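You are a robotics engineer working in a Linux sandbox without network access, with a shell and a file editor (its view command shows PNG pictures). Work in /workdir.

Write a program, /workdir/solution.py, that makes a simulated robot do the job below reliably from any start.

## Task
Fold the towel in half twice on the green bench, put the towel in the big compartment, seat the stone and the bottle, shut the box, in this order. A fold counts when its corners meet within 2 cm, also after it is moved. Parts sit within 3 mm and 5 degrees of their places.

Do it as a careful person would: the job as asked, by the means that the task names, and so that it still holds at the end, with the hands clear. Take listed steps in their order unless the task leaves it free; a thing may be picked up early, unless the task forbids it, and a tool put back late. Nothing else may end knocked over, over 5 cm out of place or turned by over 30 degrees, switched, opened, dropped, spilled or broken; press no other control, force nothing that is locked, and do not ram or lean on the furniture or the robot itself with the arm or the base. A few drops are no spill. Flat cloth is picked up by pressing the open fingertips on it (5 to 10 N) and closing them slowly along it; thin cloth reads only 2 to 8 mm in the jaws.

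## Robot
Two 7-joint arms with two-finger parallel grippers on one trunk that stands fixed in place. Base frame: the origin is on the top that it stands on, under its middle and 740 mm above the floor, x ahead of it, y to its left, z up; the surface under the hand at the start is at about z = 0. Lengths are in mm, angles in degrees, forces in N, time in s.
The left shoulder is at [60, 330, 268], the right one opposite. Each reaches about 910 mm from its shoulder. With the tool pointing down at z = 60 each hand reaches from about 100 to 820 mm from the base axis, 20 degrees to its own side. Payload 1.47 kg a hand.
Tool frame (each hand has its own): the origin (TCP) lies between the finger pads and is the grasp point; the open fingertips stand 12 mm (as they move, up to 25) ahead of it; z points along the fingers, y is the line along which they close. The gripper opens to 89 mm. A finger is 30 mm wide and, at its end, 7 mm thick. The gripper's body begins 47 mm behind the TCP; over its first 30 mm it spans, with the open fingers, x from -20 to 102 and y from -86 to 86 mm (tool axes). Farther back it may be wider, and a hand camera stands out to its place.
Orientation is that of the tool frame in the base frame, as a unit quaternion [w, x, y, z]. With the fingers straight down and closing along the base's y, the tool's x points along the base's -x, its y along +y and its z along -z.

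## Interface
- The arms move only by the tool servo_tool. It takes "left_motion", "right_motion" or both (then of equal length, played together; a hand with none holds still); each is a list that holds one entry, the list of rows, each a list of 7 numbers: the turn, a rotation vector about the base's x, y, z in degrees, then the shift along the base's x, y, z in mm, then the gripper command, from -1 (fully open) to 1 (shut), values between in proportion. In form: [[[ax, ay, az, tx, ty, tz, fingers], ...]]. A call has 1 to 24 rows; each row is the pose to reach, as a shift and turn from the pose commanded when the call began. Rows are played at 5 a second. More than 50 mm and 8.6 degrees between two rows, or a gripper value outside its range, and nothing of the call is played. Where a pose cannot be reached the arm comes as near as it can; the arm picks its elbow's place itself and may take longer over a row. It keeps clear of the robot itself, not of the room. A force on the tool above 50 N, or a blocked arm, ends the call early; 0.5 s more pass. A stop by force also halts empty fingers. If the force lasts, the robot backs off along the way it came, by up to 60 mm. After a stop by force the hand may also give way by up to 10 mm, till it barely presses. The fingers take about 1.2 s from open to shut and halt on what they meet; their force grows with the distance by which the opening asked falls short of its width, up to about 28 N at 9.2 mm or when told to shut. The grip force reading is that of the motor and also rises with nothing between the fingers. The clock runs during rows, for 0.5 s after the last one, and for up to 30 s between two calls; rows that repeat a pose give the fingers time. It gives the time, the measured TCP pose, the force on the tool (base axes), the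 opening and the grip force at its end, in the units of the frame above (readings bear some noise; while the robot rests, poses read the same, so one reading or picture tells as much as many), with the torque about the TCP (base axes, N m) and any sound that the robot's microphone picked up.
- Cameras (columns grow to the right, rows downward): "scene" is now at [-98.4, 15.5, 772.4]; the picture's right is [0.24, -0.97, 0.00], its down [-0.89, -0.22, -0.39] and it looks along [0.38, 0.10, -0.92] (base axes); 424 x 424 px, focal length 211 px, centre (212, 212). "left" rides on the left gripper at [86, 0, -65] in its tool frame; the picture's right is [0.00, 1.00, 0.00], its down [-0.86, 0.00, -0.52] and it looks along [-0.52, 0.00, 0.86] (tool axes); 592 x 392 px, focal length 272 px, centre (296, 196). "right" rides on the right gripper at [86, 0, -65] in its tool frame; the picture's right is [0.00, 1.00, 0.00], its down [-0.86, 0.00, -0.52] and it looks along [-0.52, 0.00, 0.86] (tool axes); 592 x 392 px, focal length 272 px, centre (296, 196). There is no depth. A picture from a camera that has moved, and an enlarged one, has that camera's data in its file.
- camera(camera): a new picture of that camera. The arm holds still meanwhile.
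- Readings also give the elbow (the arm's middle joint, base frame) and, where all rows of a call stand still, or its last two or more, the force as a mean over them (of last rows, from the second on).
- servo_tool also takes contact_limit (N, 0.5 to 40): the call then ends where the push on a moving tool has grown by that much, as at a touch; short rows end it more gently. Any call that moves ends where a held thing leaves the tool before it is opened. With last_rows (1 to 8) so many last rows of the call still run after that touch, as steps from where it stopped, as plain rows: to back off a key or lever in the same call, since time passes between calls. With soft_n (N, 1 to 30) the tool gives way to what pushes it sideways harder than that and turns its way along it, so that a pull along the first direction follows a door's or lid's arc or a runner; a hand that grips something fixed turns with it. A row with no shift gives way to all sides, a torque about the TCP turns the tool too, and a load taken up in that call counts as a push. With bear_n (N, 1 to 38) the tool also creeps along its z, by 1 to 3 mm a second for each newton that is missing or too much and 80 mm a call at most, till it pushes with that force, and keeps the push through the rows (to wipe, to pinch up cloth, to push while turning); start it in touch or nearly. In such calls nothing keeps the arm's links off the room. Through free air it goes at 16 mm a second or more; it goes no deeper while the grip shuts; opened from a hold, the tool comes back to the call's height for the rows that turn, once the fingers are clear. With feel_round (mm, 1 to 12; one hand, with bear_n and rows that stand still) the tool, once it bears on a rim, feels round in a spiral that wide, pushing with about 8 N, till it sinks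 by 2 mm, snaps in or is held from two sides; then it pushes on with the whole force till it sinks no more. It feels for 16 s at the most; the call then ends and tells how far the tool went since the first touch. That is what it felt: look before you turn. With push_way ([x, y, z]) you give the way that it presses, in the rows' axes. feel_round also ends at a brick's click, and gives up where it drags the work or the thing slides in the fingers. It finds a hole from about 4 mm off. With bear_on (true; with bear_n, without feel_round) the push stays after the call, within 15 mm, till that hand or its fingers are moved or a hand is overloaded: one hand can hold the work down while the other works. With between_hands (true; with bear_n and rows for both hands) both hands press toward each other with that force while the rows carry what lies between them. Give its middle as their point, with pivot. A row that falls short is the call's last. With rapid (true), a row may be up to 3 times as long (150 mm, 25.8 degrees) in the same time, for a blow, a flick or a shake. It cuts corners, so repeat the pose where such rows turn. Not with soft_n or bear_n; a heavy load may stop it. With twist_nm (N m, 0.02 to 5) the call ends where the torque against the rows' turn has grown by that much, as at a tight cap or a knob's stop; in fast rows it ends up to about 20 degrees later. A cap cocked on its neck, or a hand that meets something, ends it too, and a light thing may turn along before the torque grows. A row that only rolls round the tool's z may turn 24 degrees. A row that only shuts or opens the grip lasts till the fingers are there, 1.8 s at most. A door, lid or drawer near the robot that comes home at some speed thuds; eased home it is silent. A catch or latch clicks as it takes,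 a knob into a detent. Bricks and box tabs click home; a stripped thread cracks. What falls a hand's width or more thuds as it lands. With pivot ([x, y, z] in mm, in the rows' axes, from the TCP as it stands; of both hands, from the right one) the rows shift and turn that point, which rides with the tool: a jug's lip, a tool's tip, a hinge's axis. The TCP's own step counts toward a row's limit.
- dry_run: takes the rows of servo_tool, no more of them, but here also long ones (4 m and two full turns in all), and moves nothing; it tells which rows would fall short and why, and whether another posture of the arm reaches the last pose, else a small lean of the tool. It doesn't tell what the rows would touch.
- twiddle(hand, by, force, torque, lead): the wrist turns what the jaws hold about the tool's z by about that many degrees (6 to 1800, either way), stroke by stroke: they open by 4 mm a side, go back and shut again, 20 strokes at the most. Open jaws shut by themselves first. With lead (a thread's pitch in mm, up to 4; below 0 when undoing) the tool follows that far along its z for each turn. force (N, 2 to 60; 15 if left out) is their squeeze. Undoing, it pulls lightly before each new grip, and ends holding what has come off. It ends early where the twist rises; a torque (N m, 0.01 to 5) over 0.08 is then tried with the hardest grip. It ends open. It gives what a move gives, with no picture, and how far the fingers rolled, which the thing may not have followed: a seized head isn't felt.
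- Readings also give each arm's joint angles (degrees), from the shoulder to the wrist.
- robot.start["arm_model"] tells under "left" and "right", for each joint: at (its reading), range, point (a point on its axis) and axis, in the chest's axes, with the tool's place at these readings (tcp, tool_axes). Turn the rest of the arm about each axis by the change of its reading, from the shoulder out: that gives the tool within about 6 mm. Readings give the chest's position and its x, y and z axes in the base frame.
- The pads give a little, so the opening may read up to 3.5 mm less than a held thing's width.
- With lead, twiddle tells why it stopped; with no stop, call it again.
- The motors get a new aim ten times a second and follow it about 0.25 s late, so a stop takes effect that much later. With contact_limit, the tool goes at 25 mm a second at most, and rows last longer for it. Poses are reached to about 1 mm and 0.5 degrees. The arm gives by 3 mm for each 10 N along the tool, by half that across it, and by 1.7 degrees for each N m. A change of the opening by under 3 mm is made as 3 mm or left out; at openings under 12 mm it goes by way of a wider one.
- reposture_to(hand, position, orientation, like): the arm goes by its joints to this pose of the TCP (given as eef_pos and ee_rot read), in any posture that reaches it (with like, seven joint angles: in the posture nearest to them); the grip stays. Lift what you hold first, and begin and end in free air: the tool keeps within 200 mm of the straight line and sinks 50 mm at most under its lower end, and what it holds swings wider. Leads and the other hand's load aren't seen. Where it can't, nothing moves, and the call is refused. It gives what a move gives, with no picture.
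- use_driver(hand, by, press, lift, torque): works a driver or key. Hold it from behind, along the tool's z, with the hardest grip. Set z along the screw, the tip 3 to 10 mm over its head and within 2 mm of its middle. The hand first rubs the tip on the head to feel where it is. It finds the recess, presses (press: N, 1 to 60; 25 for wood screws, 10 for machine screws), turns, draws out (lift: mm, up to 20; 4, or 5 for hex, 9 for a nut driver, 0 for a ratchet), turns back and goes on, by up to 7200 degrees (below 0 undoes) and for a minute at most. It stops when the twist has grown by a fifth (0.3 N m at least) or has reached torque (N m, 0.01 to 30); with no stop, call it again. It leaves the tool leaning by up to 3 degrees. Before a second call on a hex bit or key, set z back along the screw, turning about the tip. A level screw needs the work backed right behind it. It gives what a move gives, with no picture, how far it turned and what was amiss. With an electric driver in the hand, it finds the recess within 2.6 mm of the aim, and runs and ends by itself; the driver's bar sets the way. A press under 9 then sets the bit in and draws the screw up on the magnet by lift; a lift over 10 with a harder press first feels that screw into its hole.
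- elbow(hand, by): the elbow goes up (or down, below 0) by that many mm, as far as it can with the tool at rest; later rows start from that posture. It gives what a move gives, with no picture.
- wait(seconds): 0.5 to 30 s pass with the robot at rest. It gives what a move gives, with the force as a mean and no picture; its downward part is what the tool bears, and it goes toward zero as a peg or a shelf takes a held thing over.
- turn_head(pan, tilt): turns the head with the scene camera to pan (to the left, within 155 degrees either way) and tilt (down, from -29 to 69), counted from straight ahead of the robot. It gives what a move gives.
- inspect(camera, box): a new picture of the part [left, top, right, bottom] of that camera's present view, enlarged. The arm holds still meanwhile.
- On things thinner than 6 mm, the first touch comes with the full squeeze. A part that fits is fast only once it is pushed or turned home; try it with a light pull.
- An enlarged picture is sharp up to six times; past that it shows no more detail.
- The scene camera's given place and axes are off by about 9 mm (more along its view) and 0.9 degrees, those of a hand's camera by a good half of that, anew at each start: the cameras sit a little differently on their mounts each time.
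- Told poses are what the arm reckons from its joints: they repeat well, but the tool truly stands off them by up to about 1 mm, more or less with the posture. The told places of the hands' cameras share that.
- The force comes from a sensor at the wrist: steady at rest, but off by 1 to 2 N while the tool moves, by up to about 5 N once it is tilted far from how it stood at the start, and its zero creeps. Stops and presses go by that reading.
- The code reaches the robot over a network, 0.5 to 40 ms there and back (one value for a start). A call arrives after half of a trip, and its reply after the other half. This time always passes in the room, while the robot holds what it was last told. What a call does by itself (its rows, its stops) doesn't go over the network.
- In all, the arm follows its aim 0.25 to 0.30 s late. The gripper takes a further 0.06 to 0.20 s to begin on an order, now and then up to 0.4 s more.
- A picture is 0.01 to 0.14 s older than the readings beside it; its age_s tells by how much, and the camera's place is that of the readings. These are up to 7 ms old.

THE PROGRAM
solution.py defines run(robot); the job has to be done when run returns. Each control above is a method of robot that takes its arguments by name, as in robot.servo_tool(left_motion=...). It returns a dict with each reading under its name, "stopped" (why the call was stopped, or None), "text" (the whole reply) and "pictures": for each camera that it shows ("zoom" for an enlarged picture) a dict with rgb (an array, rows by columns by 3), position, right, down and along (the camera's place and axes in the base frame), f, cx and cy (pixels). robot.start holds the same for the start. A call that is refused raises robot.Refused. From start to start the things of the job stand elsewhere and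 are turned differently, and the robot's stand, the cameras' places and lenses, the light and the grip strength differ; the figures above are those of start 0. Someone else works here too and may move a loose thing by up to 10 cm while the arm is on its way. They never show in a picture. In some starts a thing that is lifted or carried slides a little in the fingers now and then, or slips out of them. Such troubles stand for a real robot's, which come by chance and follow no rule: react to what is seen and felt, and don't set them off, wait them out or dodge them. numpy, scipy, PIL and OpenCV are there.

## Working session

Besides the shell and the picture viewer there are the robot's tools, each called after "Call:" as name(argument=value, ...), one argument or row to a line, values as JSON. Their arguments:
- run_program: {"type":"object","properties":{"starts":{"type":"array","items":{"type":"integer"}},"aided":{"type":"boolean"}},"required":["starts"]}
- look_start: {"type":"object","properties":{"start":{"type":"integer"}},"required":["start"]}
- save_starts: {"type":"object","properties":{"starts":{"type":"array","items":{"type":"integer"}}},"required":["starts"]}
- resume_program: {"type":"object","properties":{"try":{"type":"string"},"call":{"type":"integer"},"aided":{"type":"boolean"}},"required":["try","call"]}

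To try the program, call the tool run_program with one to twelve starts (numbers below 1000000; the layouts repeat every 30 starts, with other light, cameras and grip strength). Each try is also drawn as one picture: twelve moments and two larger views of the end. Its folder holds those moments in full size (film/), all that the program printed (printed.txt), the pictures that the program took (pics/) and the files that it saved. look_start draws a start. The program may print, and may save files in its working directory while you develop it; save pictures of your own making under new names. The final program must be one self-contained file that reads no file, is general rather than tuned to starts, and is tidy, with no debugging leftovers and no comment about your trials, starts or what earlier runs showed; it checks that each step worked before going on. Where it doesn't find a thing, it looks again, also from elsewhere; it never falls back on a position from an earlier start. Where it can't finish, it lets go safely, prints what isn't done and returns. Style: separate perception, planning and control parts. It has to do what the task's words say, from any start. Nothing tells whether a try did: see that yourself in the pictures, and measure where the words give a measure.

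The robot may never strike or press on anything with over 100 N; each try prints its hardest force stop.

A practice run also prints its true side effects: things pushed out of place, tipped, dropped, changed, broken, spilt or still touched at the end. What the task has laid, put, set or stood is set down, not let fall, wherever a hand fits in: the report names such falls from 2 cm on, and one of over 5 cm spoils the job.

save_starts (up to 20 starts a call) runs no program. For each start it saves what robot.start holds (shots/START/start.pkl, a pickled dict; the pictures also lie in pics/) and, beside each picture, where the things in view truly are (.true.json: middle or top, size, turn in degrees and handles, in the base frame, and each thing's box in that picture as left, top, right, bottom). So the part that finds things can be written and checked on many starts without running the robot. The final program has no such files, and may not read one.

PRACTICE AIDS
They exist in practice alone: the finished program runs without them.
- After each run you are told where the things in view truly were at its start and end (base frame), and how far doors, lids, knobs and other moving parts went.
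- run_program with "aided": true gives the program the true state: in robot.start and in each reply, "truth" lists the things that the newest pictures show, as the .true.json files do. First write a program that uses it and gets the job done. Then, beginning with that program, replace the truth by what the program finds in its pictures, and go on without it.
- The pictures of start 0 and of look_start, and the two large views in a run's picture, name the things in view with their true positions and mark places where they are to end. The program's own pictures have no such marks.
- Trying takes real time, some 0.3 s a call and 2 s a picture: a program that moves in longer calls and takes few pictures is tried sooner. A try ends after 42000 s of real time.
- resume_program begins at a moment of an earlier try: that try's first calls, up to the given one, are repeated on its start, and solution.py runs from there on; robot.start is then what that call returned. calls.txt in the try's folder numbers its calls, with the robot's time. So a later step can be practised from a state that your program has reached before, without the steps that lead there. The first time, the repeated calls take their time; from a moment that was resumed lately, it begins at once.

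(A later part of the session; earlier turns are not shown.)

View /workdir/dev/m.png

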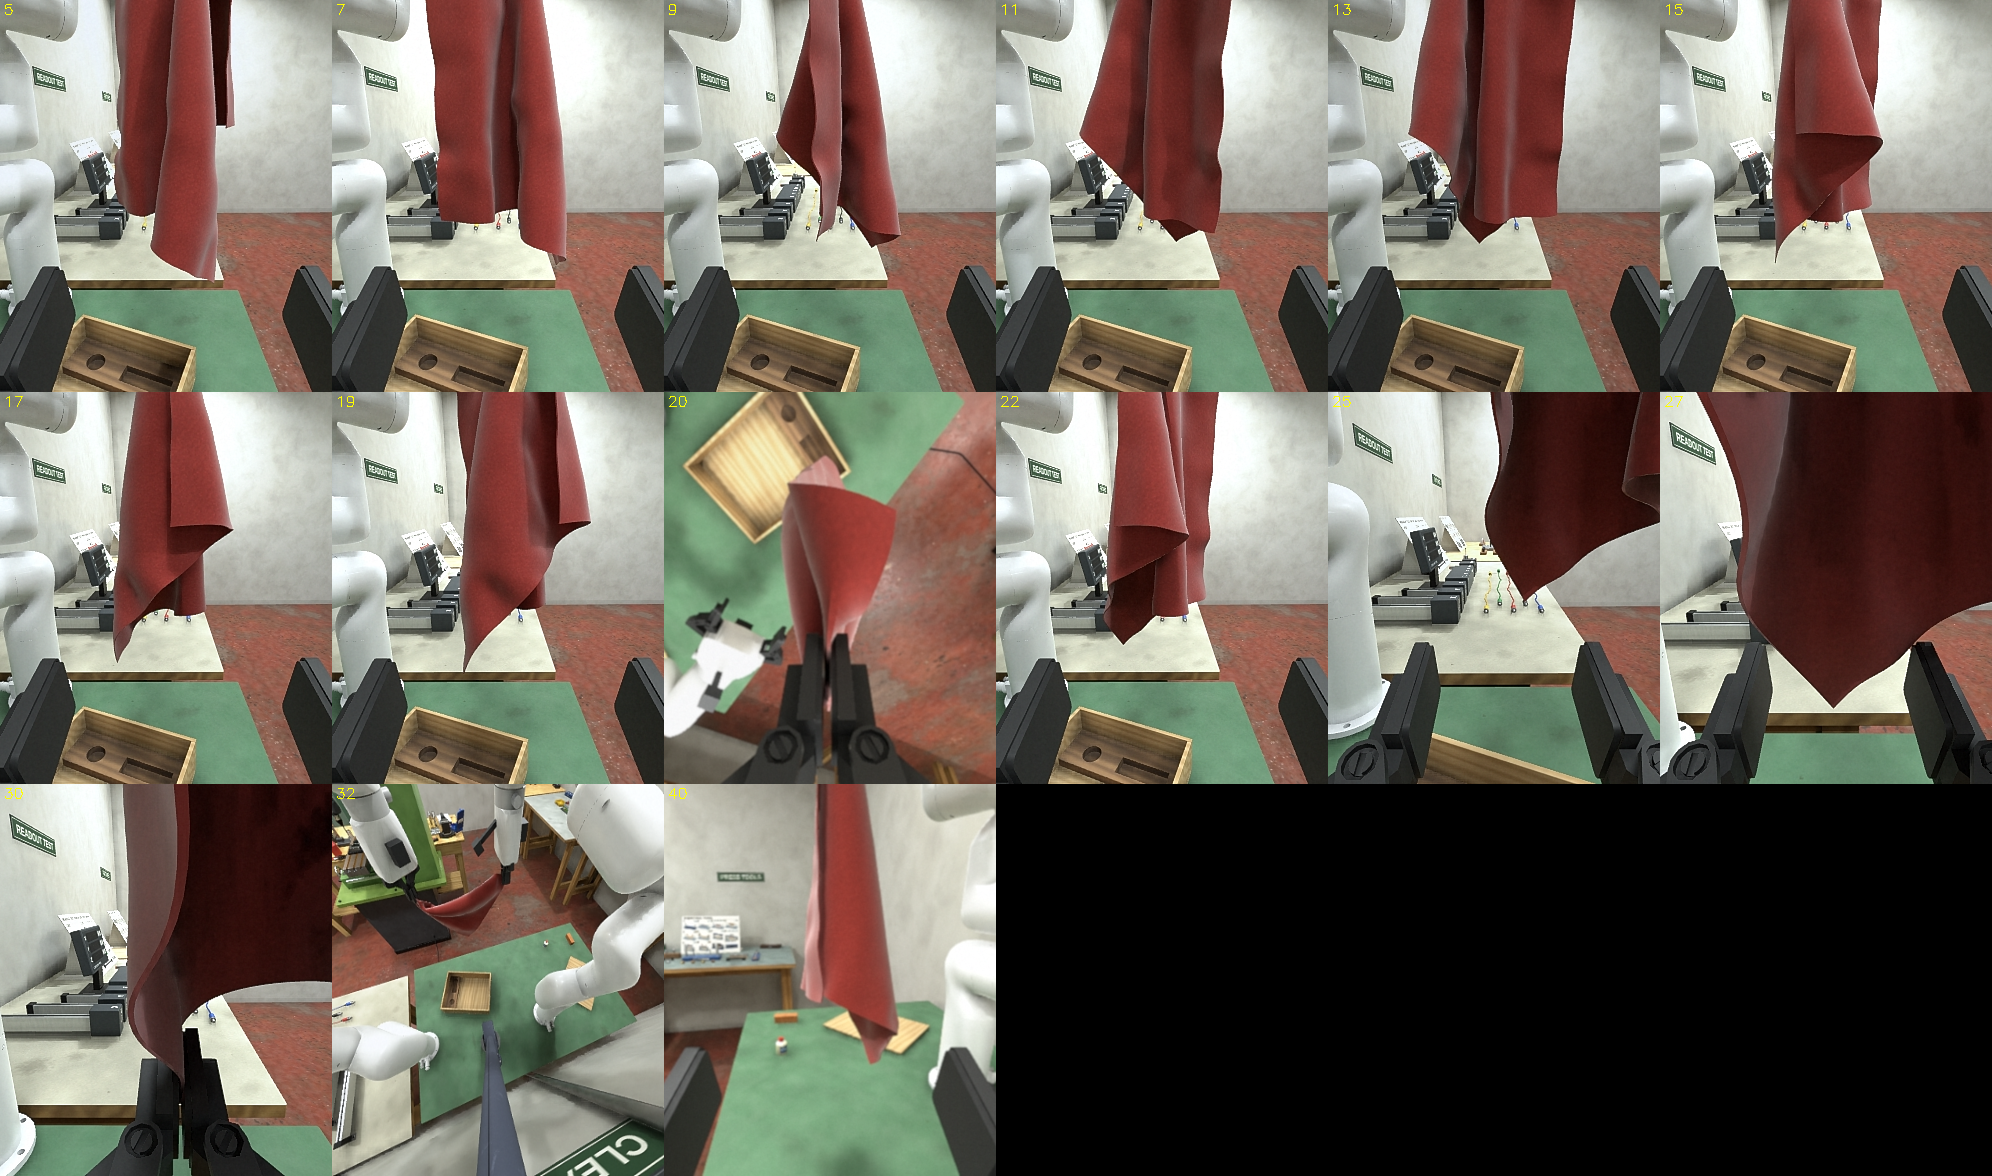

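```bash
cd /workdir; sed -n 78,92p runs/116_start3/calls.txt | cut -c1-120; sed -n 280,320p src/g_strokes.py; cat dev/cloth.py; sed -n 1,250p src/a_head.py | grep -n "^def \|^class \|^    def \|^[A-Z_, ]* = " | cut -c1-170; cat src/d_towel.py
```

```text
78 137.5 s servo_tool
79 138.7 s servo_tool
80 140.6 s servo_tool
81 144.5 s reposture_to
82 146.3 s servo_tool
83 147.0 s servo_tool
84 150.6 s reposture_to
85 150.6 s camera
86 153.2 s servo_tool
87 153.2 s camera
88 155.8 s servo_tool
89 155.8 s camera
90 158.4 s servo_tool
91 158.4 s camera
92 160.9 s servo_tool
        joints[index, tight[better]], margins[index, tight[better]] = trial[better], margin[better]
    margin = np.minimum(margins.min(0), pair_margin({jaw.hand: postures for jaw, postures in zip(stance, joints)}))
    return states, margin, windings(stance, states, joints)


def windings(stance, states, joints):
    turns = [(posture[..., 0] - posture[..., 6] - state[..., 2] + 90 * jaw.side + 180) / 360
             for jaw, state, posture in zip(stance, states, joints)]
    return np.nan_to_num(np.round(turns)).astype(int)


def tightness(margin):
    """The cost of working with so little room."""
    return np.where(margin > 0, 100 / (np.clip(margin, 0, 40) + 4), np.inf)


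def widened(state, span):
    """The same state with the jaws that far apart."""
    middle = state[:, :2].mean(0)
    return np.c_[middle + span / 2 * unit(state[:, :2] - middle), state[:, 2:]]


def glide(states, step):
    """Closely spaced states of the jaws through the given ones; two jaws turn about their middle."""
    rows = []
    for start, goal in zip(states, states[1:]):
        turned = (goal - start)[:, 2].mean()
        middles = start[:, :2].mean(0), goal[:, :2].mean(0)
        spokes = start[:, :2] - middles[0], (goal[:, :2] - middles[1]) @ turn(2, turned)[:2, :2]
        length = norm((goal - start)[:, [0, 1, 3]].mean(0)) + abs(np.radians(turned)) * norm(spokes).max() + norm(spokes[1] - spokes[0]).max()
        for part in np.linspace(0, 1, int(max(length / step, norm((goal - start)[:, [2, 4]]).max() / 7)) + 2)[1:]:
            state = start + (goal - start) * part
            state[:, :2] = state[:, :2].mean(0) + (spokes[0] + (spokes[1] - spokes[0]) * part) @ turn(2, -turned * part)[:2, :2]
            rows.append(state)
    return np.array(rows)


def way_margin(stance, joints, states, room, opening=3.0):
    """The least margin of the arms as they follow the jaws through these states."""
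    rows = glide(states, 45.0)
    postures = {jaw.hand: follow(jaw.hand, joints[jaw.hand], jaw.pose(rows[:, index], opening)) for index, jaw in enumerate(stance)}
def KK(): return np.array(_S['truth']['towel']['own_corners'], float)
def tw(tag, frame=None):
    t = _S['truth'].get('towel')
    if t:
        K = KK(); D = np.sort(norm((K[:, None] - K)[..., :2])[np.triu_indices(4, 1)]).round().astype(int).tolist()
        L = K if frame is None else np.c_[Rect(frame[:2], frame[2], (0, 0)).inward(K), K[:, 2]]
        note('TOWEL', tag, 'open', t['lies_open'], 'top', t['top_z'], L.round().astype(int).tolist(), 'dist', D)
        return D
def keep(place, stroke=None, station=None, **more):
    pickle.dump(dict(bench=vars(place.bench), wall=place.wall, things={n: vars(t.pose) for n, t in place.things.items()}, mounts=place.eyes.mounts, stroke=stroke and (vars(stroke), station), **more), open(f"s{_S['calls']:03d}.pkl", 'wb'))
trace(globals(), 'plan_parking'); trace(Folder, '_choose')
_view0 = Eyes._view
def _view1(s, *a): v = _view0(s, *a); v.call = _S['calls']; return v
Eyes._view = _view1
def closeups(place, folder):
    for tips in folder.stroke.tips(folder.station):
        K = KK(); p = K[norm(K[:, :2] - tips[:2]).argmin()]
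        try:
            views = place.scan(at_height(placed(np.r_[p[:2], tips[2]], 35.)[:2], 0.) + drum(70, 0, 20), 250.); note('CLOSEUP', folder.stroke.kind, [v.call for v in views], tips.tolist())
        except Trouble: pass
def run(robot):
    place = _S['place'] = Workplace(Spy(robot)); hist = []
    try:
        place.survey(); note('bench', place.bench, place.wall, brief(list(place.things.values())))
        packer = _S['packer'] = Packer(place); folder = Folder(place, packer); fresh = False
        for k in range(STROKES + 1):
            try:
                holds = folder.find_holds(); stroke, station = folder.stroke, folder.station
                keep(place, stroke, station, views=[v.call for v in place.towel.views])
                D = tw('seen ' + (stroke.kind if stroke else ''), stroke and (placed(station, stroke.length) if stroke.kind == 'flip' else station))
                if stroke and stroke.kind != 'spread':
                    d = D[1] if stroke.kind == 'halve' else D[5]
                    if fresh: hist.append(d); stroke.kind == 'flip' and closeups(place, folder)
                    if d > (20 if stroke.kind == 'halve' else 26): holds = unfolding_holds(place.towel, stroke.tips(station)) if stroke is HALVE else plucking_holds([place.towel.prism.centre])
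                fresh = False
                if k == STROKES or time.time() - _S['t0'] > LIMIT: break
                folder.make(holds); fresh = not folder.shifts_made; hist.append('shift' if folder.shifts_made else folder.stroke.kind + (f'{folder.stroke.span:.0f}' + 'd' * folder.stroke.to_and_fro if folder.stroke.kind == 'spread' else ''))
                if folder.stroke is STOW:
                    station = folder.station; place.look_at(at_height(station[:2], 20.), 300.); hist.append(tw('stowed', station)[5]); keep(place, STOW, station); closeups(place, folder); break
            except Trouble as e: hist.append(str(e)[:30])
        for name in ('stone', 'bottle', 'lid') if folder.stroke is STOW else ():
            place.towel = None
            for k in range(12):
                try: packer.seat(name); hist.append(name); break
                except Trouble as e: hist.append(str(e)[:20])
        print('DONE', *hist, round((time.time() - _S['t0']) / 60), 'min')
    except Exception: note(traceback.format_exc()); print(traceback.format_exc()[-300:], hist)
STROKES, LIMIT = 10, 3000
20:HANDS = ("left", "right")
21:UP = np.array([0.0, 0.0, 1.0])
22:FULL_OPENING = 89.0
25:class Trouble(Exception):
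33:def other(hand):
37:def unit(vector):
42:def norm(vector):
46:def heading(vector):
51:def direction(angle):
56:def left_of(vector):
61:def wrap(angle, period=360.0):
65:def at_height(xy, z):
70:def placed(frames, along, across=0.0, turned=0.0):
76:def moved(frame, origin, goals):
81:def turn(axis, angle):
93:def turn_vector(matrix):
97:def turn_matrix(vector):
101:FINGERS_DOWN = np.diag([-1.0, 1.0, -1.0])
104:def tool_axes(yaw, pitch=0.0, roll=0.0):
109:def tip_length(opening):
115:class Pose:
119:    def shifted(self, shift):
122:    def at(self, z):
125:    def outward(self, local):
128:    def inward(self, points):
131:    def then(self, local):
134:    def __getitem__(self, index):
137:    def inverse(self):
142:class Rect:
150:    def outward(self, local):
155:    def inward(self, points):
159:    def corners(self):
162:    def lattice(self, spacing):
166:    def distance(self, points):
172:def disc(centre, radius, height=0.0):
176:def bounding_rect(points, height=0.0):
183:def cuboid(length, width, low, high):
187:def drum(radius, low, high):
195:BOTTLE_BODY, BOTTLE_CAP = drum(13.9, 0, 30.5), drum(6.9, 35, 44.3)
196:HULLS = {"box": cuboid(202, 264, 0, 62), "shut box": cuboid(202, 264, 0, 67), "lid": cuboid(202, 264, 6, 11),
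198:KNOB = drum(15, 11, 39)
199:BOX_WALL, BOX_FLOOR, INSERT_TOP = 7.0, 6.0, 20.0
200:COMPARTMENT = Rect(np.array([0.0, -31.0]), 0.0, (188.0, 188.0))
201:SEATS = {"stone": (37.6, 88.15, 8.0), "bottle": (-50.05, 89.9, 8.0), "lid": (0.0, 0.0, 56.0)}
202:POCKETS = {"stone": cuboid(76.6, 26.4, 12, 12) + SEATS["stone"], "bottle": drum(14.8, 12, 12) + SEATS["bottle"]}
203:TOWEL_SIDE = 300.0
204:SHOULDER = {"left": np.array([60.0, 330.0, 268.0]), "right": np.array([60.0, -330.0, 268.0])}
205:FEET = [disc((x, side * 330), radius, height) for x, radius, height in ((60, 63, 14), (60, 50, 268), (-15, 25, 60))
210:class Thing:
216:    def upright(self):
220:    def yaw(self):
224:    def prism(self):
229:    def centre(self):
233:    def floor(self):
238:    def skin(self):
244:def standing(xy, yaw, z=0.0):
248:def lying(xy, yaw, z=0.0):


# ======================================================================================
# Perception: the towel
# ======================================================================================

def blurred(image, width):
    return cv2.GaussianBlur(image, (0, 0), float(width))


def grain_of(view, point):
    """The fine pattern that a view shows on things as far away as `point`, with the same contrast all over."""
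    pixel = view.pixel_size(point)
    shade = np.log(view.rgb @ np.float32([1.0, 0.6, 0.0]) + 8)
    grain = blurred(shade, 0.7 / pixel) - blurred(shade, 2.5 / pixel)
    return grain / np.sqrt(blurred(grain ** 2, 2.0 / pixel) + 1e-6)


class Relief:
    """The height of what lies on a part of the bench: that at which the grain of several views agrees."""

    LEVELS = np.arange(-6.0, 56.0)

    def __init__(self, views, grid):
        self.grid = grid
        grains = [grain_of(view, at_height(grid.points.mean((0, 1)), 0.0)) for view in views]
        shown = ([grid.show(view, grain, level) for view, grain in zip(views, grains)] for level in self.LEVELS)
        accord = np.array([np.mean([a * b for a, b in itertools.combinations(sheets, 2)], axis=0) for sheets in shown])
        bare = np.all([grid.show(view, view.material("bench"), 0.0) > 0.99 for view in views], axis=0)
        near, wide = (np.array([blurred(sheet, width / grid.cell) for sheet in accord]) for width in (3.0, 7.0))
        smooth = ndimage.gaussian_filter1d(near + ndimage.maximum_filter1d(wide, 5, axis=0), 0.8, axis=0)
        peak = smooth[1:-1].argmax(0) + 1
        below, best, above = (np.take_along_axis(smooth, peak[None] + step, 0)[0] for step in (-1, 0, 1))
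        heights = self.LEVELS[peak] + np.clip((above - below) / np.maximum(4 * best - 2 * below - 2 * above, 1e-6), -1, 1)
        self.heights = ndimage.median_filter(heights, 5) - self._ground(accord, ndimage.binary_erosion(bare, iterations=6))

    def _ground(self, accord, bare):
        """The plane on which the bare bench seems to lie."""
        offsets = self.grid.points - self.grid.points.mean((0, 1))
        terms, sectors = at_height(offsets / 300, 1.0), heading(offsets) // 30
        patches = [patch for patch in (bare & (sectors == sector) for sector in range(-6, 6)) if patch.sum() > 300]
        profiles = [accord[:13, patch].mean(1) for patch in patches]
        levels = [np.average(self.LEVELS[:13], weights=(profile - 0.6 * profile.max()).clip(1e-9)) for profile in profiles]
        rows = np.reshape([terms[patch].mean(0) for patch in patches], (-1, 3))
        return terms @ least_squares(lambda plane: np.r_[rows @ plane - levels, 0.2 * plane], np.zeros(3), loss="soft_l1", f_scale=0.4).x

    def at(self, points):
        return self.grid.read(self.heights, points)


def crossing(first, second):
    """Where the straight lines through two runs of points meet."""
    (a, u), (b, v) = ((points.mean(0), np.linalg.svd(points - points.mean(0))[2][0]) for points in (first, second))
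    return a + u * np.linalg.lstsq(np.stack([u, -v], 1), b - a, rcond=None)[0][0]


@dataclass
class Corner:
    """A corner of the towel's outline; `merit` is near 1 if it is shaped like one of the cloth's own, lying flat."""
    index: int
    point: np.ndarray
    inward: float
    merit: float


class Towel:
    """The towel as some views show it from above. Its outline runs anticlockwise with a point every millimetre."""

    def __init__(self, views, bench):
        self.views = views
        grid = Grid(bench.centre, np.ptp(bench.corners(), axis=0) / 2, 1.25)
        bare, cover = (np.any([grid.show(view, view.material(name), 1.5) > 0.5 for view in views], axis=0) for name in ("bench", "towel"))
        cover = ndimage.binary_opening(cover & ~bare & (bench.distance(grid.points) < -8), iterations=2)
        contours = cv2.findContours(ndimage.binary_dilation(cover).astype(np.uint8), cv2.RETR_EXTERNAL, cv2.CHAIN_APPROX_NONE)[0]
        self.area = max(map(cv2.contourArea, contours), default=0.0) * grid.cell ** 2
        if self.area < 3000:
            raise Trouble("the towel is not in view")
        points = ndimage.gaussian_filter1d(grid.place(max(contours, key=cv2.contourArea)[::-1, 0]), 1.5, axis=0, mode="wrap")
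        lengths = np.r_[0, np.cumsum(norm(np.diff(points, axis=0)))]
        self.outline = np.stack([np.interp(np.arange(0, lengths[-1]), lengths, values) for values in points.T], -1)
        self.prism = bounding_rect(self.outline, 50.0)
        self.free = grid.read(bare, self.outline - 4 * direction(self.inward(np.arange(len(self.outline)), 4))) > 0.5

    @cached_property
    def relief(self):
        low, high = self.outline.min(0), self.outline.max(0)
        return Relief(self.views[:3], Grid((low + high) / 2, (high - low) / 2 + 40, 1.1))

    def at(self, index):
        return self.outline[np.asarray(index, int) % len(self.outline)]

    def inward(self, index, reach=15):
        return heading(left_of(self.at(index + reach) - self.at(index - reach)))

    def depth_inside(self, point):
        return cv2.pointPolygonTest(self.outline.astype(np.float32), tuple(map(float, point[:2])), True)

    def thinness(self, frame):
        """Near 1 if the cloth round a frame is a single layer on the bench."""
        patch = Rect(frame[:2], frame[2], (22.0, 26.0)).lattice(4)
        return 1 / (1 + (max(np.percentile(self.relief.at(patch), 60) - 2.5, 0.0) / 3.5) ** 2)

    def bend(self, index, reach):
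        return wrap(self.inward(index + reach // 2 + 2, reach // 2) - self.inward(index - reach // 2 - 2, reach // 2))

    def straight_run(self, index, way):
        """How far the outline runs straight from a corner on, forwards (way 1) or backwards (-1)."""
        for length in range(20, 320, 5):
            points = self.at(index + way * np.arange(5, length))
            if np.abs((points - points[0]) @ left_of(unit(points[-1] - points[0]))).max() > 1.5 + length / 50:
                break
        return length - 5

    def smooth_run(self, index, way):
        """How far the outline runs from a corner on before it has a kink, as where an edge dives under a fold."""
        lengths = np.arange(25, 320)
        return int(lengths[(np.abs(self.bend(index + way * lengths, 10)) > 33) | (lengths == 319)][0])

    @cached_property
    def corners(self):
        bends = self.bend(np.arange(len(self.outline)), 16)
        corners = []
        for index in np.flatnonzero((bends > 45) & (bends == ndimage.maximum_filter1d(bends, 31, mode="wrap"))):
            runs = [self.straight_run(index, way) for way in (-1, 1)]
            legs = [self.at(index + way * np.arange(5, min(run, 45))) for way, run in zip((-1, 1), runs)]
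            point, ways = crossing(*legs), [unit(leg[-1] - leg[0]) for leg in legs]
            angle = np.degrees(np.arccos(ways[0] @ ways[1]))
            faults = [(angle - 90) / (14 if angle > 90 else 40), max(norm(point - self.at(index)) - 3, 0) / 6,
                      *(max(1 - run / 50, 0) for run in runs), 3 * (1 - self.free.take(index + np.arange(-30, 31), mode="wrap").mean())]
            corners.append(Corner(index, point, heading(sum(ways)), 1 / (1 + np.square(faults).sum())))
        return sorted(corners, key=lambda corner: -corner.merit)

    def corner_near(self, point, inward, reach):
        """The corner that lies near a point and opens about that way, or None."""
        return next((corner for corner in self.corners if corner.merit > 0.1
                     and norm(corner.point - point) < reach and abs(wrap(corner.inward - inward)) < 30), None)

    def seen_from(self, frame):
        return Rect(frame[:2], frame[2], (0, 0)).inward(self.outline)

    def edge_ahead(self, frame, lane):
        """How far ahead of a frame the cloth begins, within `lane` to either side; negative if the frame lies on it."""
        ahead, aside = self.seen_from(frame).T
        facing = np.abs(wrap(self.inward(np.arange(len(ahead)), 6) - frame[2])) < 50
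        chosen = self.free & facing & (np.abs(aside) < lane)
        if chosen.sum() < 8:
            raise Trouble("an edge of the towel is not where it should be")
        return np.median(ahead[chosen])

    def square_corner(self, guess):
        """The frame at which two edges would meet; like the `guess`, it faces into the cloth between them."""
        ahead = [self.edge_ahead(placed(placed(guess, 0.0, 0.0, 45 * side), 0.0, -40.0 * side), 25.0) for side in (1, -1)]
        return placed(guess, (ahead[0] + ahead[1]) / np.sqrt(2), (ahead[0] - ahead[1]) / np.sqrt(2))

    def is_seen_by(self, view):
        """Whether a later view still shows the outline where it was."""
        shift = 8 * direction(self.inward(np.arange(len(self.outline))))
        inner, outer = (view.project(at_height(self.outline + side * shift, 1.5)) for side in (1, -1))
        towel, bench = view.material("towel"), view.material("bench")
        right, wrong = view.sample(towel, inner) * view.sample(bench, outer), view.sample(bench, inner)
        return right @ self.free + 10 > 0.7 * wrong @ self.free
```

```bash
cd /workdir/dev; cat > x2.py <<'E'
from views import *
v=load('/workdir/runs/115_start3/v077.pkl'); print(v.tool['left'].inward(np.array(v.truth['towel']['centre'])), v.truth['towel'])
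print(Jaw('left',1).pose(np.array([0,0,0,0,0.])).inward(np.array([100,0,0.])))
print([tip_length(o) for o in (0,3,30,60,89)])
E
python3 x2.py; sed -n 100,114p ../src/a_head.py
```

```text
[ 15.2  -80.62  14.89] {'name': 'towel', 'centre': [315.0, -188.0, 15.0], 'corners': [[205.0, -165.0, 16.0], [261.0, -284.0, 1.0], [398.0, -222.0, 17.0], [323.0, -87.0, 3.0]], 'top_z': 58.0, 'own_corners': [[339.0, -185.0, 1.0], [356.0, -120.0, 8.0], [336.0, -122.0, 7.0], [261.0, -284.0, 1.0]], 'lies_open': 0.29}
[ -0.   100.    24.49]
[np.float64(24.258639865002145), np.float64(24.486236794258417), np.float64(24.671747731346578), np.float64(20.833060108555337), np.float64(12.008927622589937)]

FINGERS_DOWN = np.diag([-1.0, 1.0, -1.0])


def tool_axes(yaw, pitch=0.0, roll=0.0):
    """Fingers down with the camera on the side opposite to `yaw`; a positive pitch leans the wrist that way too."""
    return turn(2, yaw) @ turn(0, roll) @ turn(1, pitch) @ FINGERS_DOWN


def tip_length(opening):
    """How far the fingertips stand ahead of the tool's origin; the fingers swing on links of 55 mm."""
    return np.sqrt(55.0 ** 2 - (opening / 2 - 9.0) ** 2) - 30.0


@dataclass
```

```bash
cd /workdir/dev; cat > e34.py <<'E'
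def find_folded(place, f):
    holds = f.find_holds(); st = f.stroke
    tw('seen ' + st.kind, placed(f.station, st.length) if st.kind == 'flip' else f.station); keep(place, st, f.station); return holds
def run(robot):
    global HALVE
    try:
        place, _ = restore(robot, '115_start3/s080.pkl'); arms = place.arms; holder, taker = 'left', 'right'; arms.opening[holder] = 0.
        f = Folder(place, Packer(place))
        arms.wait(4.); snap(place, taker); tip = KK()[2]; ax = level_axes(AZ(taker), 0.)
        goal = Pose(tip + [0, 0, 20], ax); arms.grip({taker: 50.})
        arms.move({taker: goal.shifted(-70 * ax[:, 2])}, settle=1); snap(place, taker); goal = goal.shifted(KK()[2] - tip)
        arms.move({taker: goal}, step=15., settle=1); snap(place, taker); print('AT', arms.pose(taker).inward(KK()[2]))
        arms.grip({taker: 0.}, rows=6); arms.grip({taker: 0.}, rows=2); snap(place, taker); q = arms.pose(taker).inward(KK()[2]); print('TAKEN', arms.width(taker), q)
        f.stance = (Jaw('right', -1), Jaw('left', -1)); f.state = np.array([[380., -40, 180, 400, 0], [380., 150, 180, 400, 0]])
        ends = {j.hand: j.pose(s) for j, s in zip(f.stance, f.state)}
        arms.play({h: straight(arms.aim[h], ends[h], count=20) + [ends[h]] for h in HANDS}, lenient=True); snap(place, 'scene'); print(arms.joints('left'), arms.joints('right'))
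        span = f._stretch(235.); print('span', span); snap(place, 'scene', [112, 20, 312, 220]); tw('hang', np.r_[f.state[:, :2].mean(0), 180]); keep(place); print(_S['calls'], f.state)
        HALVE = Stroke('halve', (130., -80.), TOWEL_SIDE)
        course = f.planner.onward(HALVE, f.stance, [f.state], f.joints, f.span, f.loose); print(course.station)
        f._glide(course.carry[1:], 32., settle=2)
        rel0 = f._release
        def rel1(st):
            snap(place, 'right'); snap(place, 'left'); rel0(st); snap(place, 'right'); snap(place, 'left')
        f._release = rel1
        f.stroke, f.station = f._halve(course); f.middle = f.stroke.middle(f.station); f.let_go(); f._release = rel0
        holds = find_folded(place, f); print(_S['calls'], holds)
    except Exception: print(traceback.format_exc()[-400:])
E
cd ..; python3 dev/build.py dev/tail.py dev/res.py dev/e31.py dev/e34.py
```

```text
(no output)
```

Call:
resume_program(
  try="116_start3",
  call=84,
  aided=true,
)

```text
start 3: the program ran to its end; ended at 192 s after 13 calls; force stops 0; side effects: shop towel is still touched; picture: runs/118_start3/film.png
truly, at the start (base frame, mm): towel middle [317.0, -187.0, 16.0], its own corners [[339.0, -185.0, 1.0], [356.0, -121.0, 7.0], [337.0, -122.0, 7.0], [261.0, -284.0, 1.0]], 29% lying open; green bench top [196.0, -212.0, 0.0], turned 95.0 degrees; big compartment top [252.0, 51.0, 6.0], turned -15.0 degrees; cleaning kit box middle [260.0, 81.0, 31.0], turned -15.0 degrees; oilstone middle [355.0, -324.0, 13.0], turned -89.0 degrees; dropper bottle middle [453.0, -502.0, 23.0], turned -139.0 degrees; kit box lid middle [170.0, -620.0, 20.0], turned -135.0 degrees
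truly, at the end (base frame, mm): towel middle [380.0, 67.0, 288.0], its own corners [[386.0, 185.0, 122.0], [373.0, -98.0, 163.0], [384.0, -52.0, 465.0], [419.0, 188.0, 397.0]], 11% lying open; green bench top [196.0, -212.0, 0.0], turned 95.0 degrees; big compartment top [252.0, 51.0, 6.0], turned -15.0 degrees; cleaning kit box middle [260.0, 81.0, 31.0], turned -15.0 degrees; oilstone middle [453.0, -695.0, 13.0], turned -179.0 degrees; dropper bottle middle [453.0, -502.0, 23.0], turned -139.0 degrees; kit box lid middle [170.0, -620.0, 20.0], turned -135.0 degrees
AT [-17.6 -12.3 -25.7]
TAKEN 1.9 [-14.3  -3.5 -40.4]
[-160.1  -78.5   31.5   94.1   63.3  145.   175.2] [  0.4  -8.2  37.4  91.4   4.8  95.  -52.4]
span 0.0
hang top 465 [[-6,-130,122],[7,153,163],[-4,107,465],[-39,-133,397]] 277 417
13 [[380. -40. 180. 400.   0.]
 [380. 150. 180. 400.   0.]]
Traceback (most recent call last):
  File "solution.py", line 2739, in run
    course = f.planner.onward(HALVE, f.stance, [f.state], f.joints, f.span, f.loose); print(course.station)
                                                                                            ^^^^^^^^^^^^^^
AttributeError: 'NoneType' object has no attribute 'station'
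```

View /workdir/runs/118_start3/strip.png

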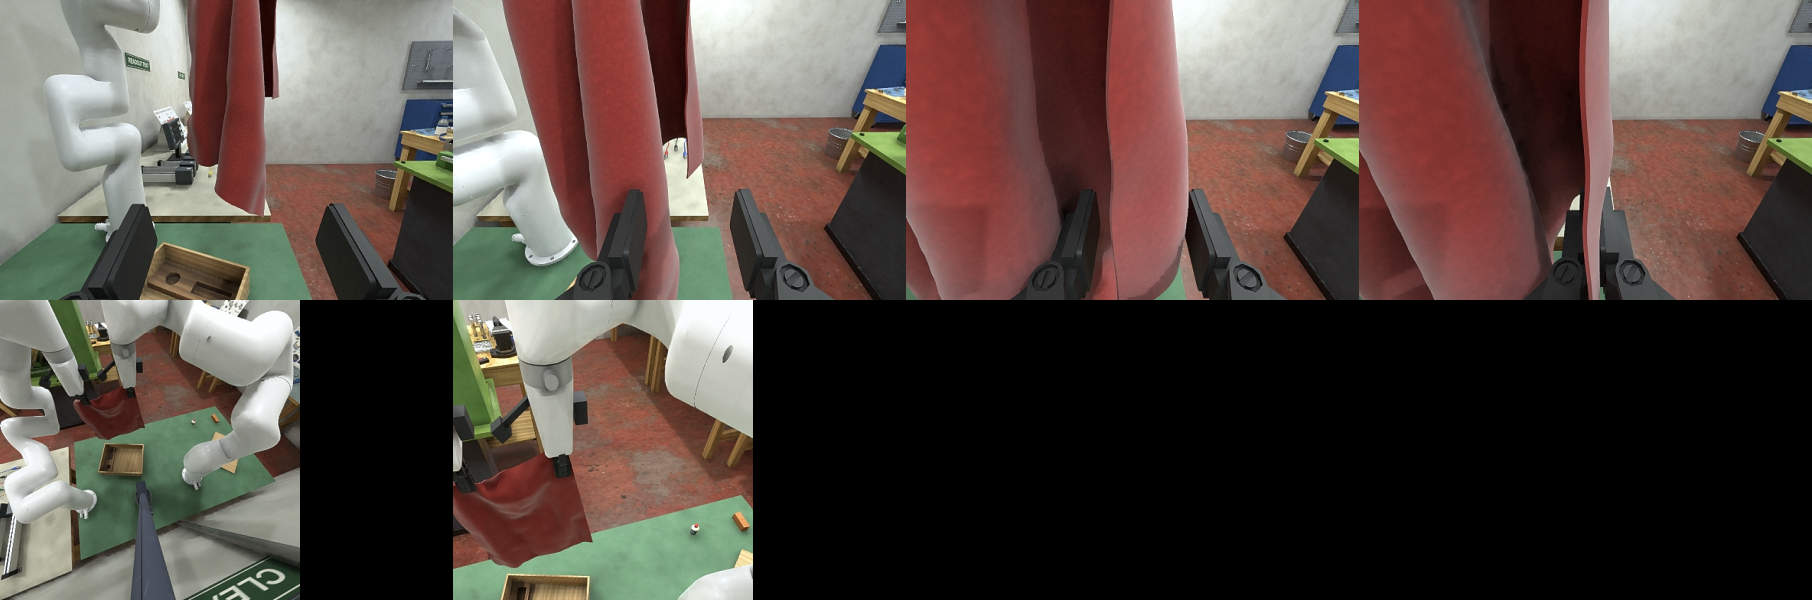

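```bash
cd /workdir/dev; python3 - <<'E'
s=open('e34.py').read()
s=s.replace("arms.grip({taker: 50.})","arms.grip({taker: 36.})")
s=s.replace("arms.move({taker: goal}, step=15., settle=1); snap(place, taker); print('AT', arms.pose(taker).inward(KK()[2]))",
"""arms.move({taker: goal}, step=15., settle=1); snap(place, taker); print('AT', arms.pose(taker).inward(KK()[2]))
        for k in range(2):
            arms.play({taker: straight(arms.aim[taker], Pose(KK()[2] + [0, 0, 20], ax), count=8)}, {taker: 16.}); place.eyes.look(taker); print('AT', arms.pose(taker).inward(KK()[2]))""")
s=s.replace("arms.grip({taker: 0.}, rows=6); arms.grip","arms.grip")
s=s.replace("f.state = np.array([[380., -40, 180, 400, 0], [380., 150, 180, 400, 0]])","f.state = np.array([[*placed(np.array([350., 60, 255]), 0, o), 420, 0] for o in (95, -95)])")
s=s.replace("np.r_[f.state[:, :2].mean(0), 180]","f.state[:, :3].mean(0)")
open('e34.py','w').write(s)
E
cd ..; python3 dev/build.py dev/tail.py dev/res.py dev/e31.py dev/e34.py
```

```text
(no output)
```

Call:
resume_program(
  try="116_start3",
  call=84,
  aided=true,
)

```text
start 3: the program ran to its end; ended at 178 s after 18 calls; force stops 0; side effects: shop towel is still touched; picture: runs/119_start3/film.png
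truly, at the start (base frame, mm): towel middle [317.0, -187.0, 16.0], its own corners [[339.0, -185.0, 1.0], [356.0, -121.0, 7.0], [337.0, -122.0, 7.0], [261.0, -284.0, 1.0]], 29% lying open; green bench top [196.0, -212.0, 0.0], turned 95.0 degrees; big compartment top [252.0, 51.0, 6.0], turned -15.0 degrees; cleaning kit box middle [260.0, 81.0, 31.0], turned -15.0 degrees; oilstone middle [355.0, -324.0, 13.0], turned -89.0 degrees; dropper bottle middle [453.0, -502.0, 23.0], turned -139.0 degrees; kit box lid middle [170.0, -620.0, 20.0], turned -135.0 degrees
truly, at the end (base frame, mm): towel middle [337.0, 63.0, 303.0], its own corners [[219.0, 105.0, 141.0], [481.0, 2.0, 167.0], [462.0, 30.0, 471.0], [214.0, 133.0, 418.0]], 10% lying open; green bench top [196.0, -212.0, 0.0], turned 95.0 degrees; big compartment top [252.0, 51.0, 6.0], turned -15.0 degrees; cleaning kit box middle [260.0, 81.0, 31.0], turned -15.0 degrees; dropper bottle middle [453.0, -502.0, 23.0], turned -139.0 degrees; kit box lid middle [170.0, -620.0, 20.0], turned -135.0 degrees
AT [-18.6 -10.5 -10.1]
AT [-16.6  -9.5 -19.5]
AT [-12.7  -9.8 -22.1]
TAKEN 1.9 [-12.7  -0.1 -26.1]
[-41.5 -26.9  -6.1 106.4  -3.  100.3 147.3] [  25.6   19.    26.5   58.    -8.6  104.5 -116.4]
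span 209.6846122216071
hang top 471 [[-10,-138,141],[22,142,167],[0,116,471],[-35,-150,418]] 278 417
18 [[450.3  33.1 255.  420.    0. ]
 [249.7  86.9 255.  420.    0. ]]
Traceback (most recent call last):
  File "solution.py", line 2741, in run
    course = f.planner.onward(HALVE, f.stance, [f.state], f.joints, f.span, f.loose); print(course.station)
                                                                                            ^^^^^^^^^^^^^^
AttributeError: 'NoneType' object has no attribute 'station'
```

View /workdir/runs/119_start3/strip.png

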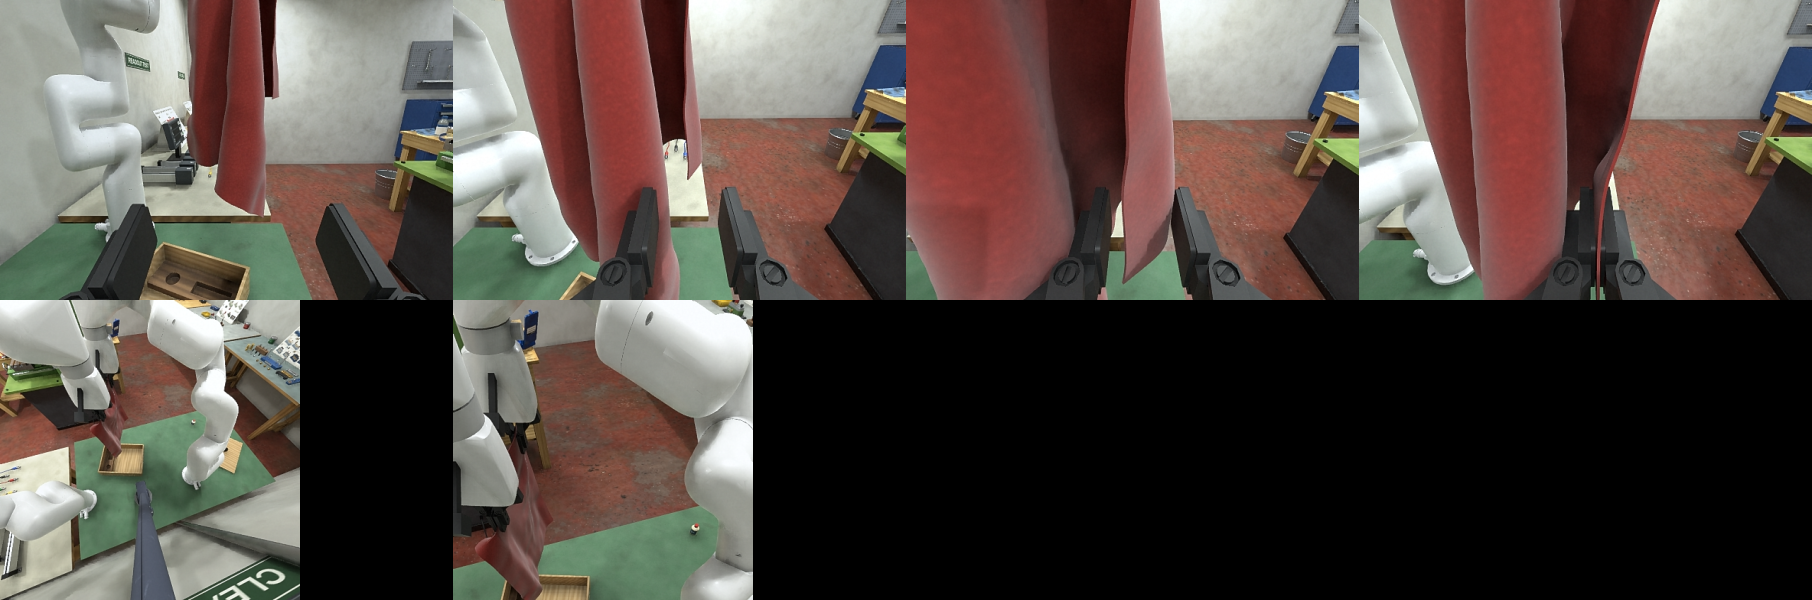

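```bash
cd /workdir/dev; cat truth.py | head -20; cat > off.py <<'E'
from views import *
def room_of(path):
    d=pickle.load(open('/workdir/runs/'+path,'rb')); things={n:Thing(n,Pose(**p)) for n,p in d['things'].items()}
    p,n=d['wall']; return Room(Rect(**d['bench']),[(p+20*n,n)],{k:t.prism for k,t in things.items()},[]),things
E
cat > x2.py <<'E'
from off import *
room,th=room_of('115_start3/s080.pkl'); pl=StrokePlanner(room,th['box'])
H=Stroke('halve',(130.,-80.),300.)
for st in [(Jaw('right',-1),Jaw('left',-1))]:
    fr,c,tw=pl._workable(H,st); print(len(fr),np.unique(tw,return_counts=True)); o=np.argsort(c)[:10]; print(np.c_[fr[o],c[o],tw[o]])
    state=np.array([[450.3,33.1,255,420,0],[249.7,86.9,255,420,0]]); J={'left':np.array([-41.5,-26.9,-6.1,106.4,-3,100.3,147.3]),'right':np.array([25.6,19,26.5,58,-8.6,104.5,-116.4])}
    print(windings(st,state,[J['right'],J['left']]), pair_margin(J), [arm_margin(h,J[h],pl.room,3.) for h in HANDS])
E
python3 x2.py
```

```text
from lib import *
import json
def things_of(s):
    th={}
    for c in ['scene','left','right']:
        for t in json.load(open(f'/workdir/shots/{s}/pics/000_{c}.true.json'))['things']: th[t['name']]=t
    return th
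def rect_of(t):
    if 'top' in t: return Rect(np.array(t['top'][:2]),t['yaw'],tuple(t['size']))
    return Rect(np.array(t['centre'][:2]),t['yaw'],tuple(t['size'][:2]),t['size'][2])
def which(robot):
    b=[t for t in robot.start['truth'] if t['name']=='green bench'][0]
    return min(range(20),key=lambda s:norm(np.subtract(things_of(s)['green bench']['top'],b['top'])))
NAMES={'box':'cleaning kit box','lid':'kit box lid','stone':'oilstone','bottle':'dropper bottle'}
def draw(v,things,k=1):
    im=cv2.resize(v.rgb.astype(np.uint8),None,fx=k,fy=k,interpolation=cv2.INTER_CUBIC)
    for t in things:
        for hull in [HULLS[t.name]]+([KNOB] if t.name=='lid' else []):
            for a,b in ((v.project(t.pose.outward(silhouette(v,t.pose,hull)))+.5)*k-.5).clip(-9999,9999): cv2.line(im,tuple((a*16).astype(int)),tuple((b*16).astype(int)),(255,255,0),1,cv2.LINE_AA,4)
    return im
111 (array([0]), array([111]))
[[ 462.   -264.    180.      2.63    0.  ]
 [ 484.   -264.    180.      2.89    0.  ]
 [ 440.   -264.    180.      3.14    0.  ]
 [ 484.   -242.    180.      3.43    0.  ]
 [ 462.   -286.    180.      3.45    0.  ]
 [ 440.   -286.    180.      3.51    0.  ]
 [ 462.   -242.    180.      4.15    0.  ]
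 [ 440.   -242.    180.      4.47    0.  ]
 [ 484.   -286.    180.      4.55    0.  ]
 [ 484.   -264.    195.      4.71    0.  ]]
[ 0 -1] 106.15361788657701 [np.float64(74.09999999999997), np.float64(24.20824216496822)]
```

```bash
cd /workdir/dev; python3 - <<'E'
s=open('e34.py').read()
s=s.replace("arms.wait(4.); snap(place, taker); tip = KK()[2]; ax = level_axes(AZ(taker), 0.)",
"""slow_spin(place, holder, 322., 4.); a = arms.aim[holder]; arms.play({holder: straight(a, Pose(np.array([380., 330, 585]), turn(2, 31) @ a.axes), count=20)}); print(arms.joints(holder))
        arms.shift(taker, [0, 180, 0]); arms.wait(4.); snap(place, taker); tip = KK()[2]; ax = level_axes(88., 0.); print(_S['calls'])""")
s=s.replace("goal = Pose(tip + [0, 0, 20], ax)","goal = Pose(tip + [0, 0, 20] - 12 * ax[:, 2], ax)")
s=s.replace("for k in range(2):\n            arms.play","for k in range(0):\n            arms.play").replace("arms.grip({taker: 0.}, rows=2)","arms.grip({taker: 0.}, rows=5); arms.grip({taker: 0.}, rows=2)")
s=s.replace("[350., 60, 255]","[400., 100, 180]")
open('e34.py','w').write(s)
E
cd ..; python3 dev/build.py dev/tail.py dev/res.py dev/e31.py dev/e33.py dev/e34.py
```

```text
(no output)
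```

Call:
resume_program(
  try="116_start3",
  call=84,
  aided=true,
)

```text
start 3: the program ran to its end; ended at 230 s after 47 calls; force stops 0; side effects: none; picture: runs/120_start3/film.png
truly, at the start (base frame, mm): towel middle [317.0, -187.0, 16.0], its own corners [[339.0, -185.0, 1.0], [356.0, -121.0, 7.0], [337.0, -122.0, 7.0], [261.0, -284.0, 1.0]], 29% lying open; green bench top [196.0, -212.0, 0.0], turned 95.0 degrees; big compartment top [252.0, 51.0, 6.0], turned -15.0 degrees; cleaning kit box middle [260.0, 81.0, 31.0], turned -15.0 degrees; oilstone middle [355.0, -324.0, 13.0], turned -89.0 degrees; dropper bottle middle [453.0, -502.0, 23.0], turned -139.0 degrees; kit box lid middle [170.0, -620.0, 20.0], turned -135.0 degrees
truly, at the end (base frame, mm): towel middle [412.0, -247.0, 7.0], its own corners [[468.0, -97.0, 1.0], [446.0, -376.0, 1.0], [459.0, -394.0, 9.0], [452.0, -96.0, 2.0]], 47% lying open; green bench top [196.0, -212.0, 0.0], turned 95.0 degrees; big compartment top [252.0, 51.0, 6.0], turned -15.0 degrees; cleaning kit box middle [260.0, 81.0, 31.0], turned -15.0 degrees; oilstone middle [453.0, -695.0, 13.0], turned -179.0 degrees; dropper bottle middle [453.0, -502.0, 23.0], turned -139.0 degrees; kit box lid middle [170.0, -620.0, 20.0], turned -135.0 degrees
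,   88.2])], cost=np.float64(134.37333726974106), station=None), Hold(stroke=Stroke(kind='spread', offsets=(0.0,), width=150.0, length=325.0, to_and_fro=False), bites=[array([ 406.1, -107.1,  -78.6])], cost=np.float64(130.66204369853864), station=None), Hold(stroke=Stroke(kind='spread', offsets=(49.0, -39.0), width=238.0, length=325.0, to_and_fro=False), bites=[array([ 406.1, -107.1,  -65.3]), array([ 361.5, -183.3,   -0.8])], cost=np.float64(127.07710022491977), station=None), Hold(stroke=Stroke(kind='spread', offsets=(49.0, -39.0), width=238.0, length=325.0, to_and_fro=False), bites=[array([ 406.1, -107.1,  -63.6]), array([ 358.5, -194.4,  -14.6])], cost=np.float64(127.06609441703897), station=None), Hold(stroke=Stroke(kind='spread', offsets=(80.0, -80.0), width=300.0, length=325.0, to_and_fro=False), bites=[array([ 406.1, -107.1,  -55.7]), array([ 349. , -258. ,   -2.4])], cost=np.float64(126.63461321653028), station=None), Hold(stroke=Stroke(kind='spread', offsets=(80.0, -80.0), width=300.0, length=325.0, to_and_fro=False), bites=[array([ 406.1, -107.1,  -55.2]), array([ 349. , -262. ,   -2.4])], cost=np.float64(126.60897166203544), station=None), Hold(stroke=Stroke(kind='spread', offsets=(0.0,), width=150.0, length=325.0, to_and_fro=False), bites=[array([ 479.8, -169.5, -158.5])], cost=np.float64(107.43652658066411), station=None), Hold(stroke=Stroke(kind='spread', offsets=(39.0, -49.0), width=238.0, length=325.0, to_and_fro=False), bites=[array([ 491.5, -256.9, -183.7]), array([ 479.8, -169.5, -158.5])], cost=np.float64(77.75803864190426), station=None), Hold(stroke=Stroke(kind='spread', offsets=(39.0, -49.0), width=238.0, length=325.0, to_and_fro=False), bites=[array([ 482.5, -281.6, -213.6]), array([ 479.8, -169.5, -158.5])], cost=np.float64(112.4020568900192), station=None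), Hold(stroke=Stroke(kind='spread', offsets=(80.0, -80.0), width=300.0, length=325.0, to_and_fro=False), bites=[array([ 464.9, -330.1,  162.4]), array([ 479.8, -169.5,  201.5])], cost=np.float64(110.9864847779384), station=None), Hold(stroke=Stroke(kind='spread', offsets=(80.0, -80.0), width=300.0, length=325.0, to_and_fro=False), bites=[array([ 460.6, -349. ,  176. ]), array([ 479.8, -169.5,  201.5])], cost=np.float64(106.40939325286821), station=None), Hold(stroke=Stroke(kind='halve', offsets=(130.0, -80.0), width=300.0, length=300.0, to_and_fro=False), bites=[array([ 471.5, -312. ,  165.1]), array([ 479.8, -169.5,  201.5])], cost=np.float64(52.30700618433574), station=None)]
```

View /workdir/runs/120_start3/strip.png

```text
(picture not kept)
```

```bash
cd /workdir; cut -c1-200 runs/120_start3/printed.txt | head -30; cat runs/120_start3/log.txt | cut -c1-200; cd dev; python3 all.py 120_start3 19 47
```

```text
[ -15.2   -7.6   12.3   60.9    2.   126.5 -168.8]
8
AT [-20.6  -0.8  14.8]
TAKEN 1.9 [-19.5   0.3  12.9]
[ -34.7  -17.6   10.1   98.6    2.8   98.8 -114.8] [ 28.2   4.7  17.9  75.6  -1.7  99.7 -44.3]
span 214.6939761099214
hang top 432 [[3,-160,140],[14,99,127],[-1,126,432],[-34,-163,423]] 285 409
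21 [[400.   -6.3 180.  420.    0. ]
 [400.  206.3 180.  420.    0. ]]
[ 484. -242.  180.]
resting top 98 [[15,-143,1],[42,132,1],[109,151,97],[106,-142,65]] 119 323
aim top 98 [[2,-147,1],[29,128,1],[96,147,97],[93,-146,65]] 119 323
seen halve top 37 [[3,-149,1],[25,130,1],[12,148,9],[19,-150,2]] 24 298
47 [Hold(stroke=Stroke(kind='spread', offsets=(0.0,), width=150.0, length=325.0, to_and_fro=False), bites=[array([ 346.5, -383.1,   65.2])], cost=np.float64(148.53790550467238), station=None), Hold(st
[25 208s] resting [(array([ 470.9, -396.3]), np.float64(0.89)), (array([471.3, -96. ]), np.float64(0.94))]
[47 230s] folded? [23.9 -3.6] 0.88
```

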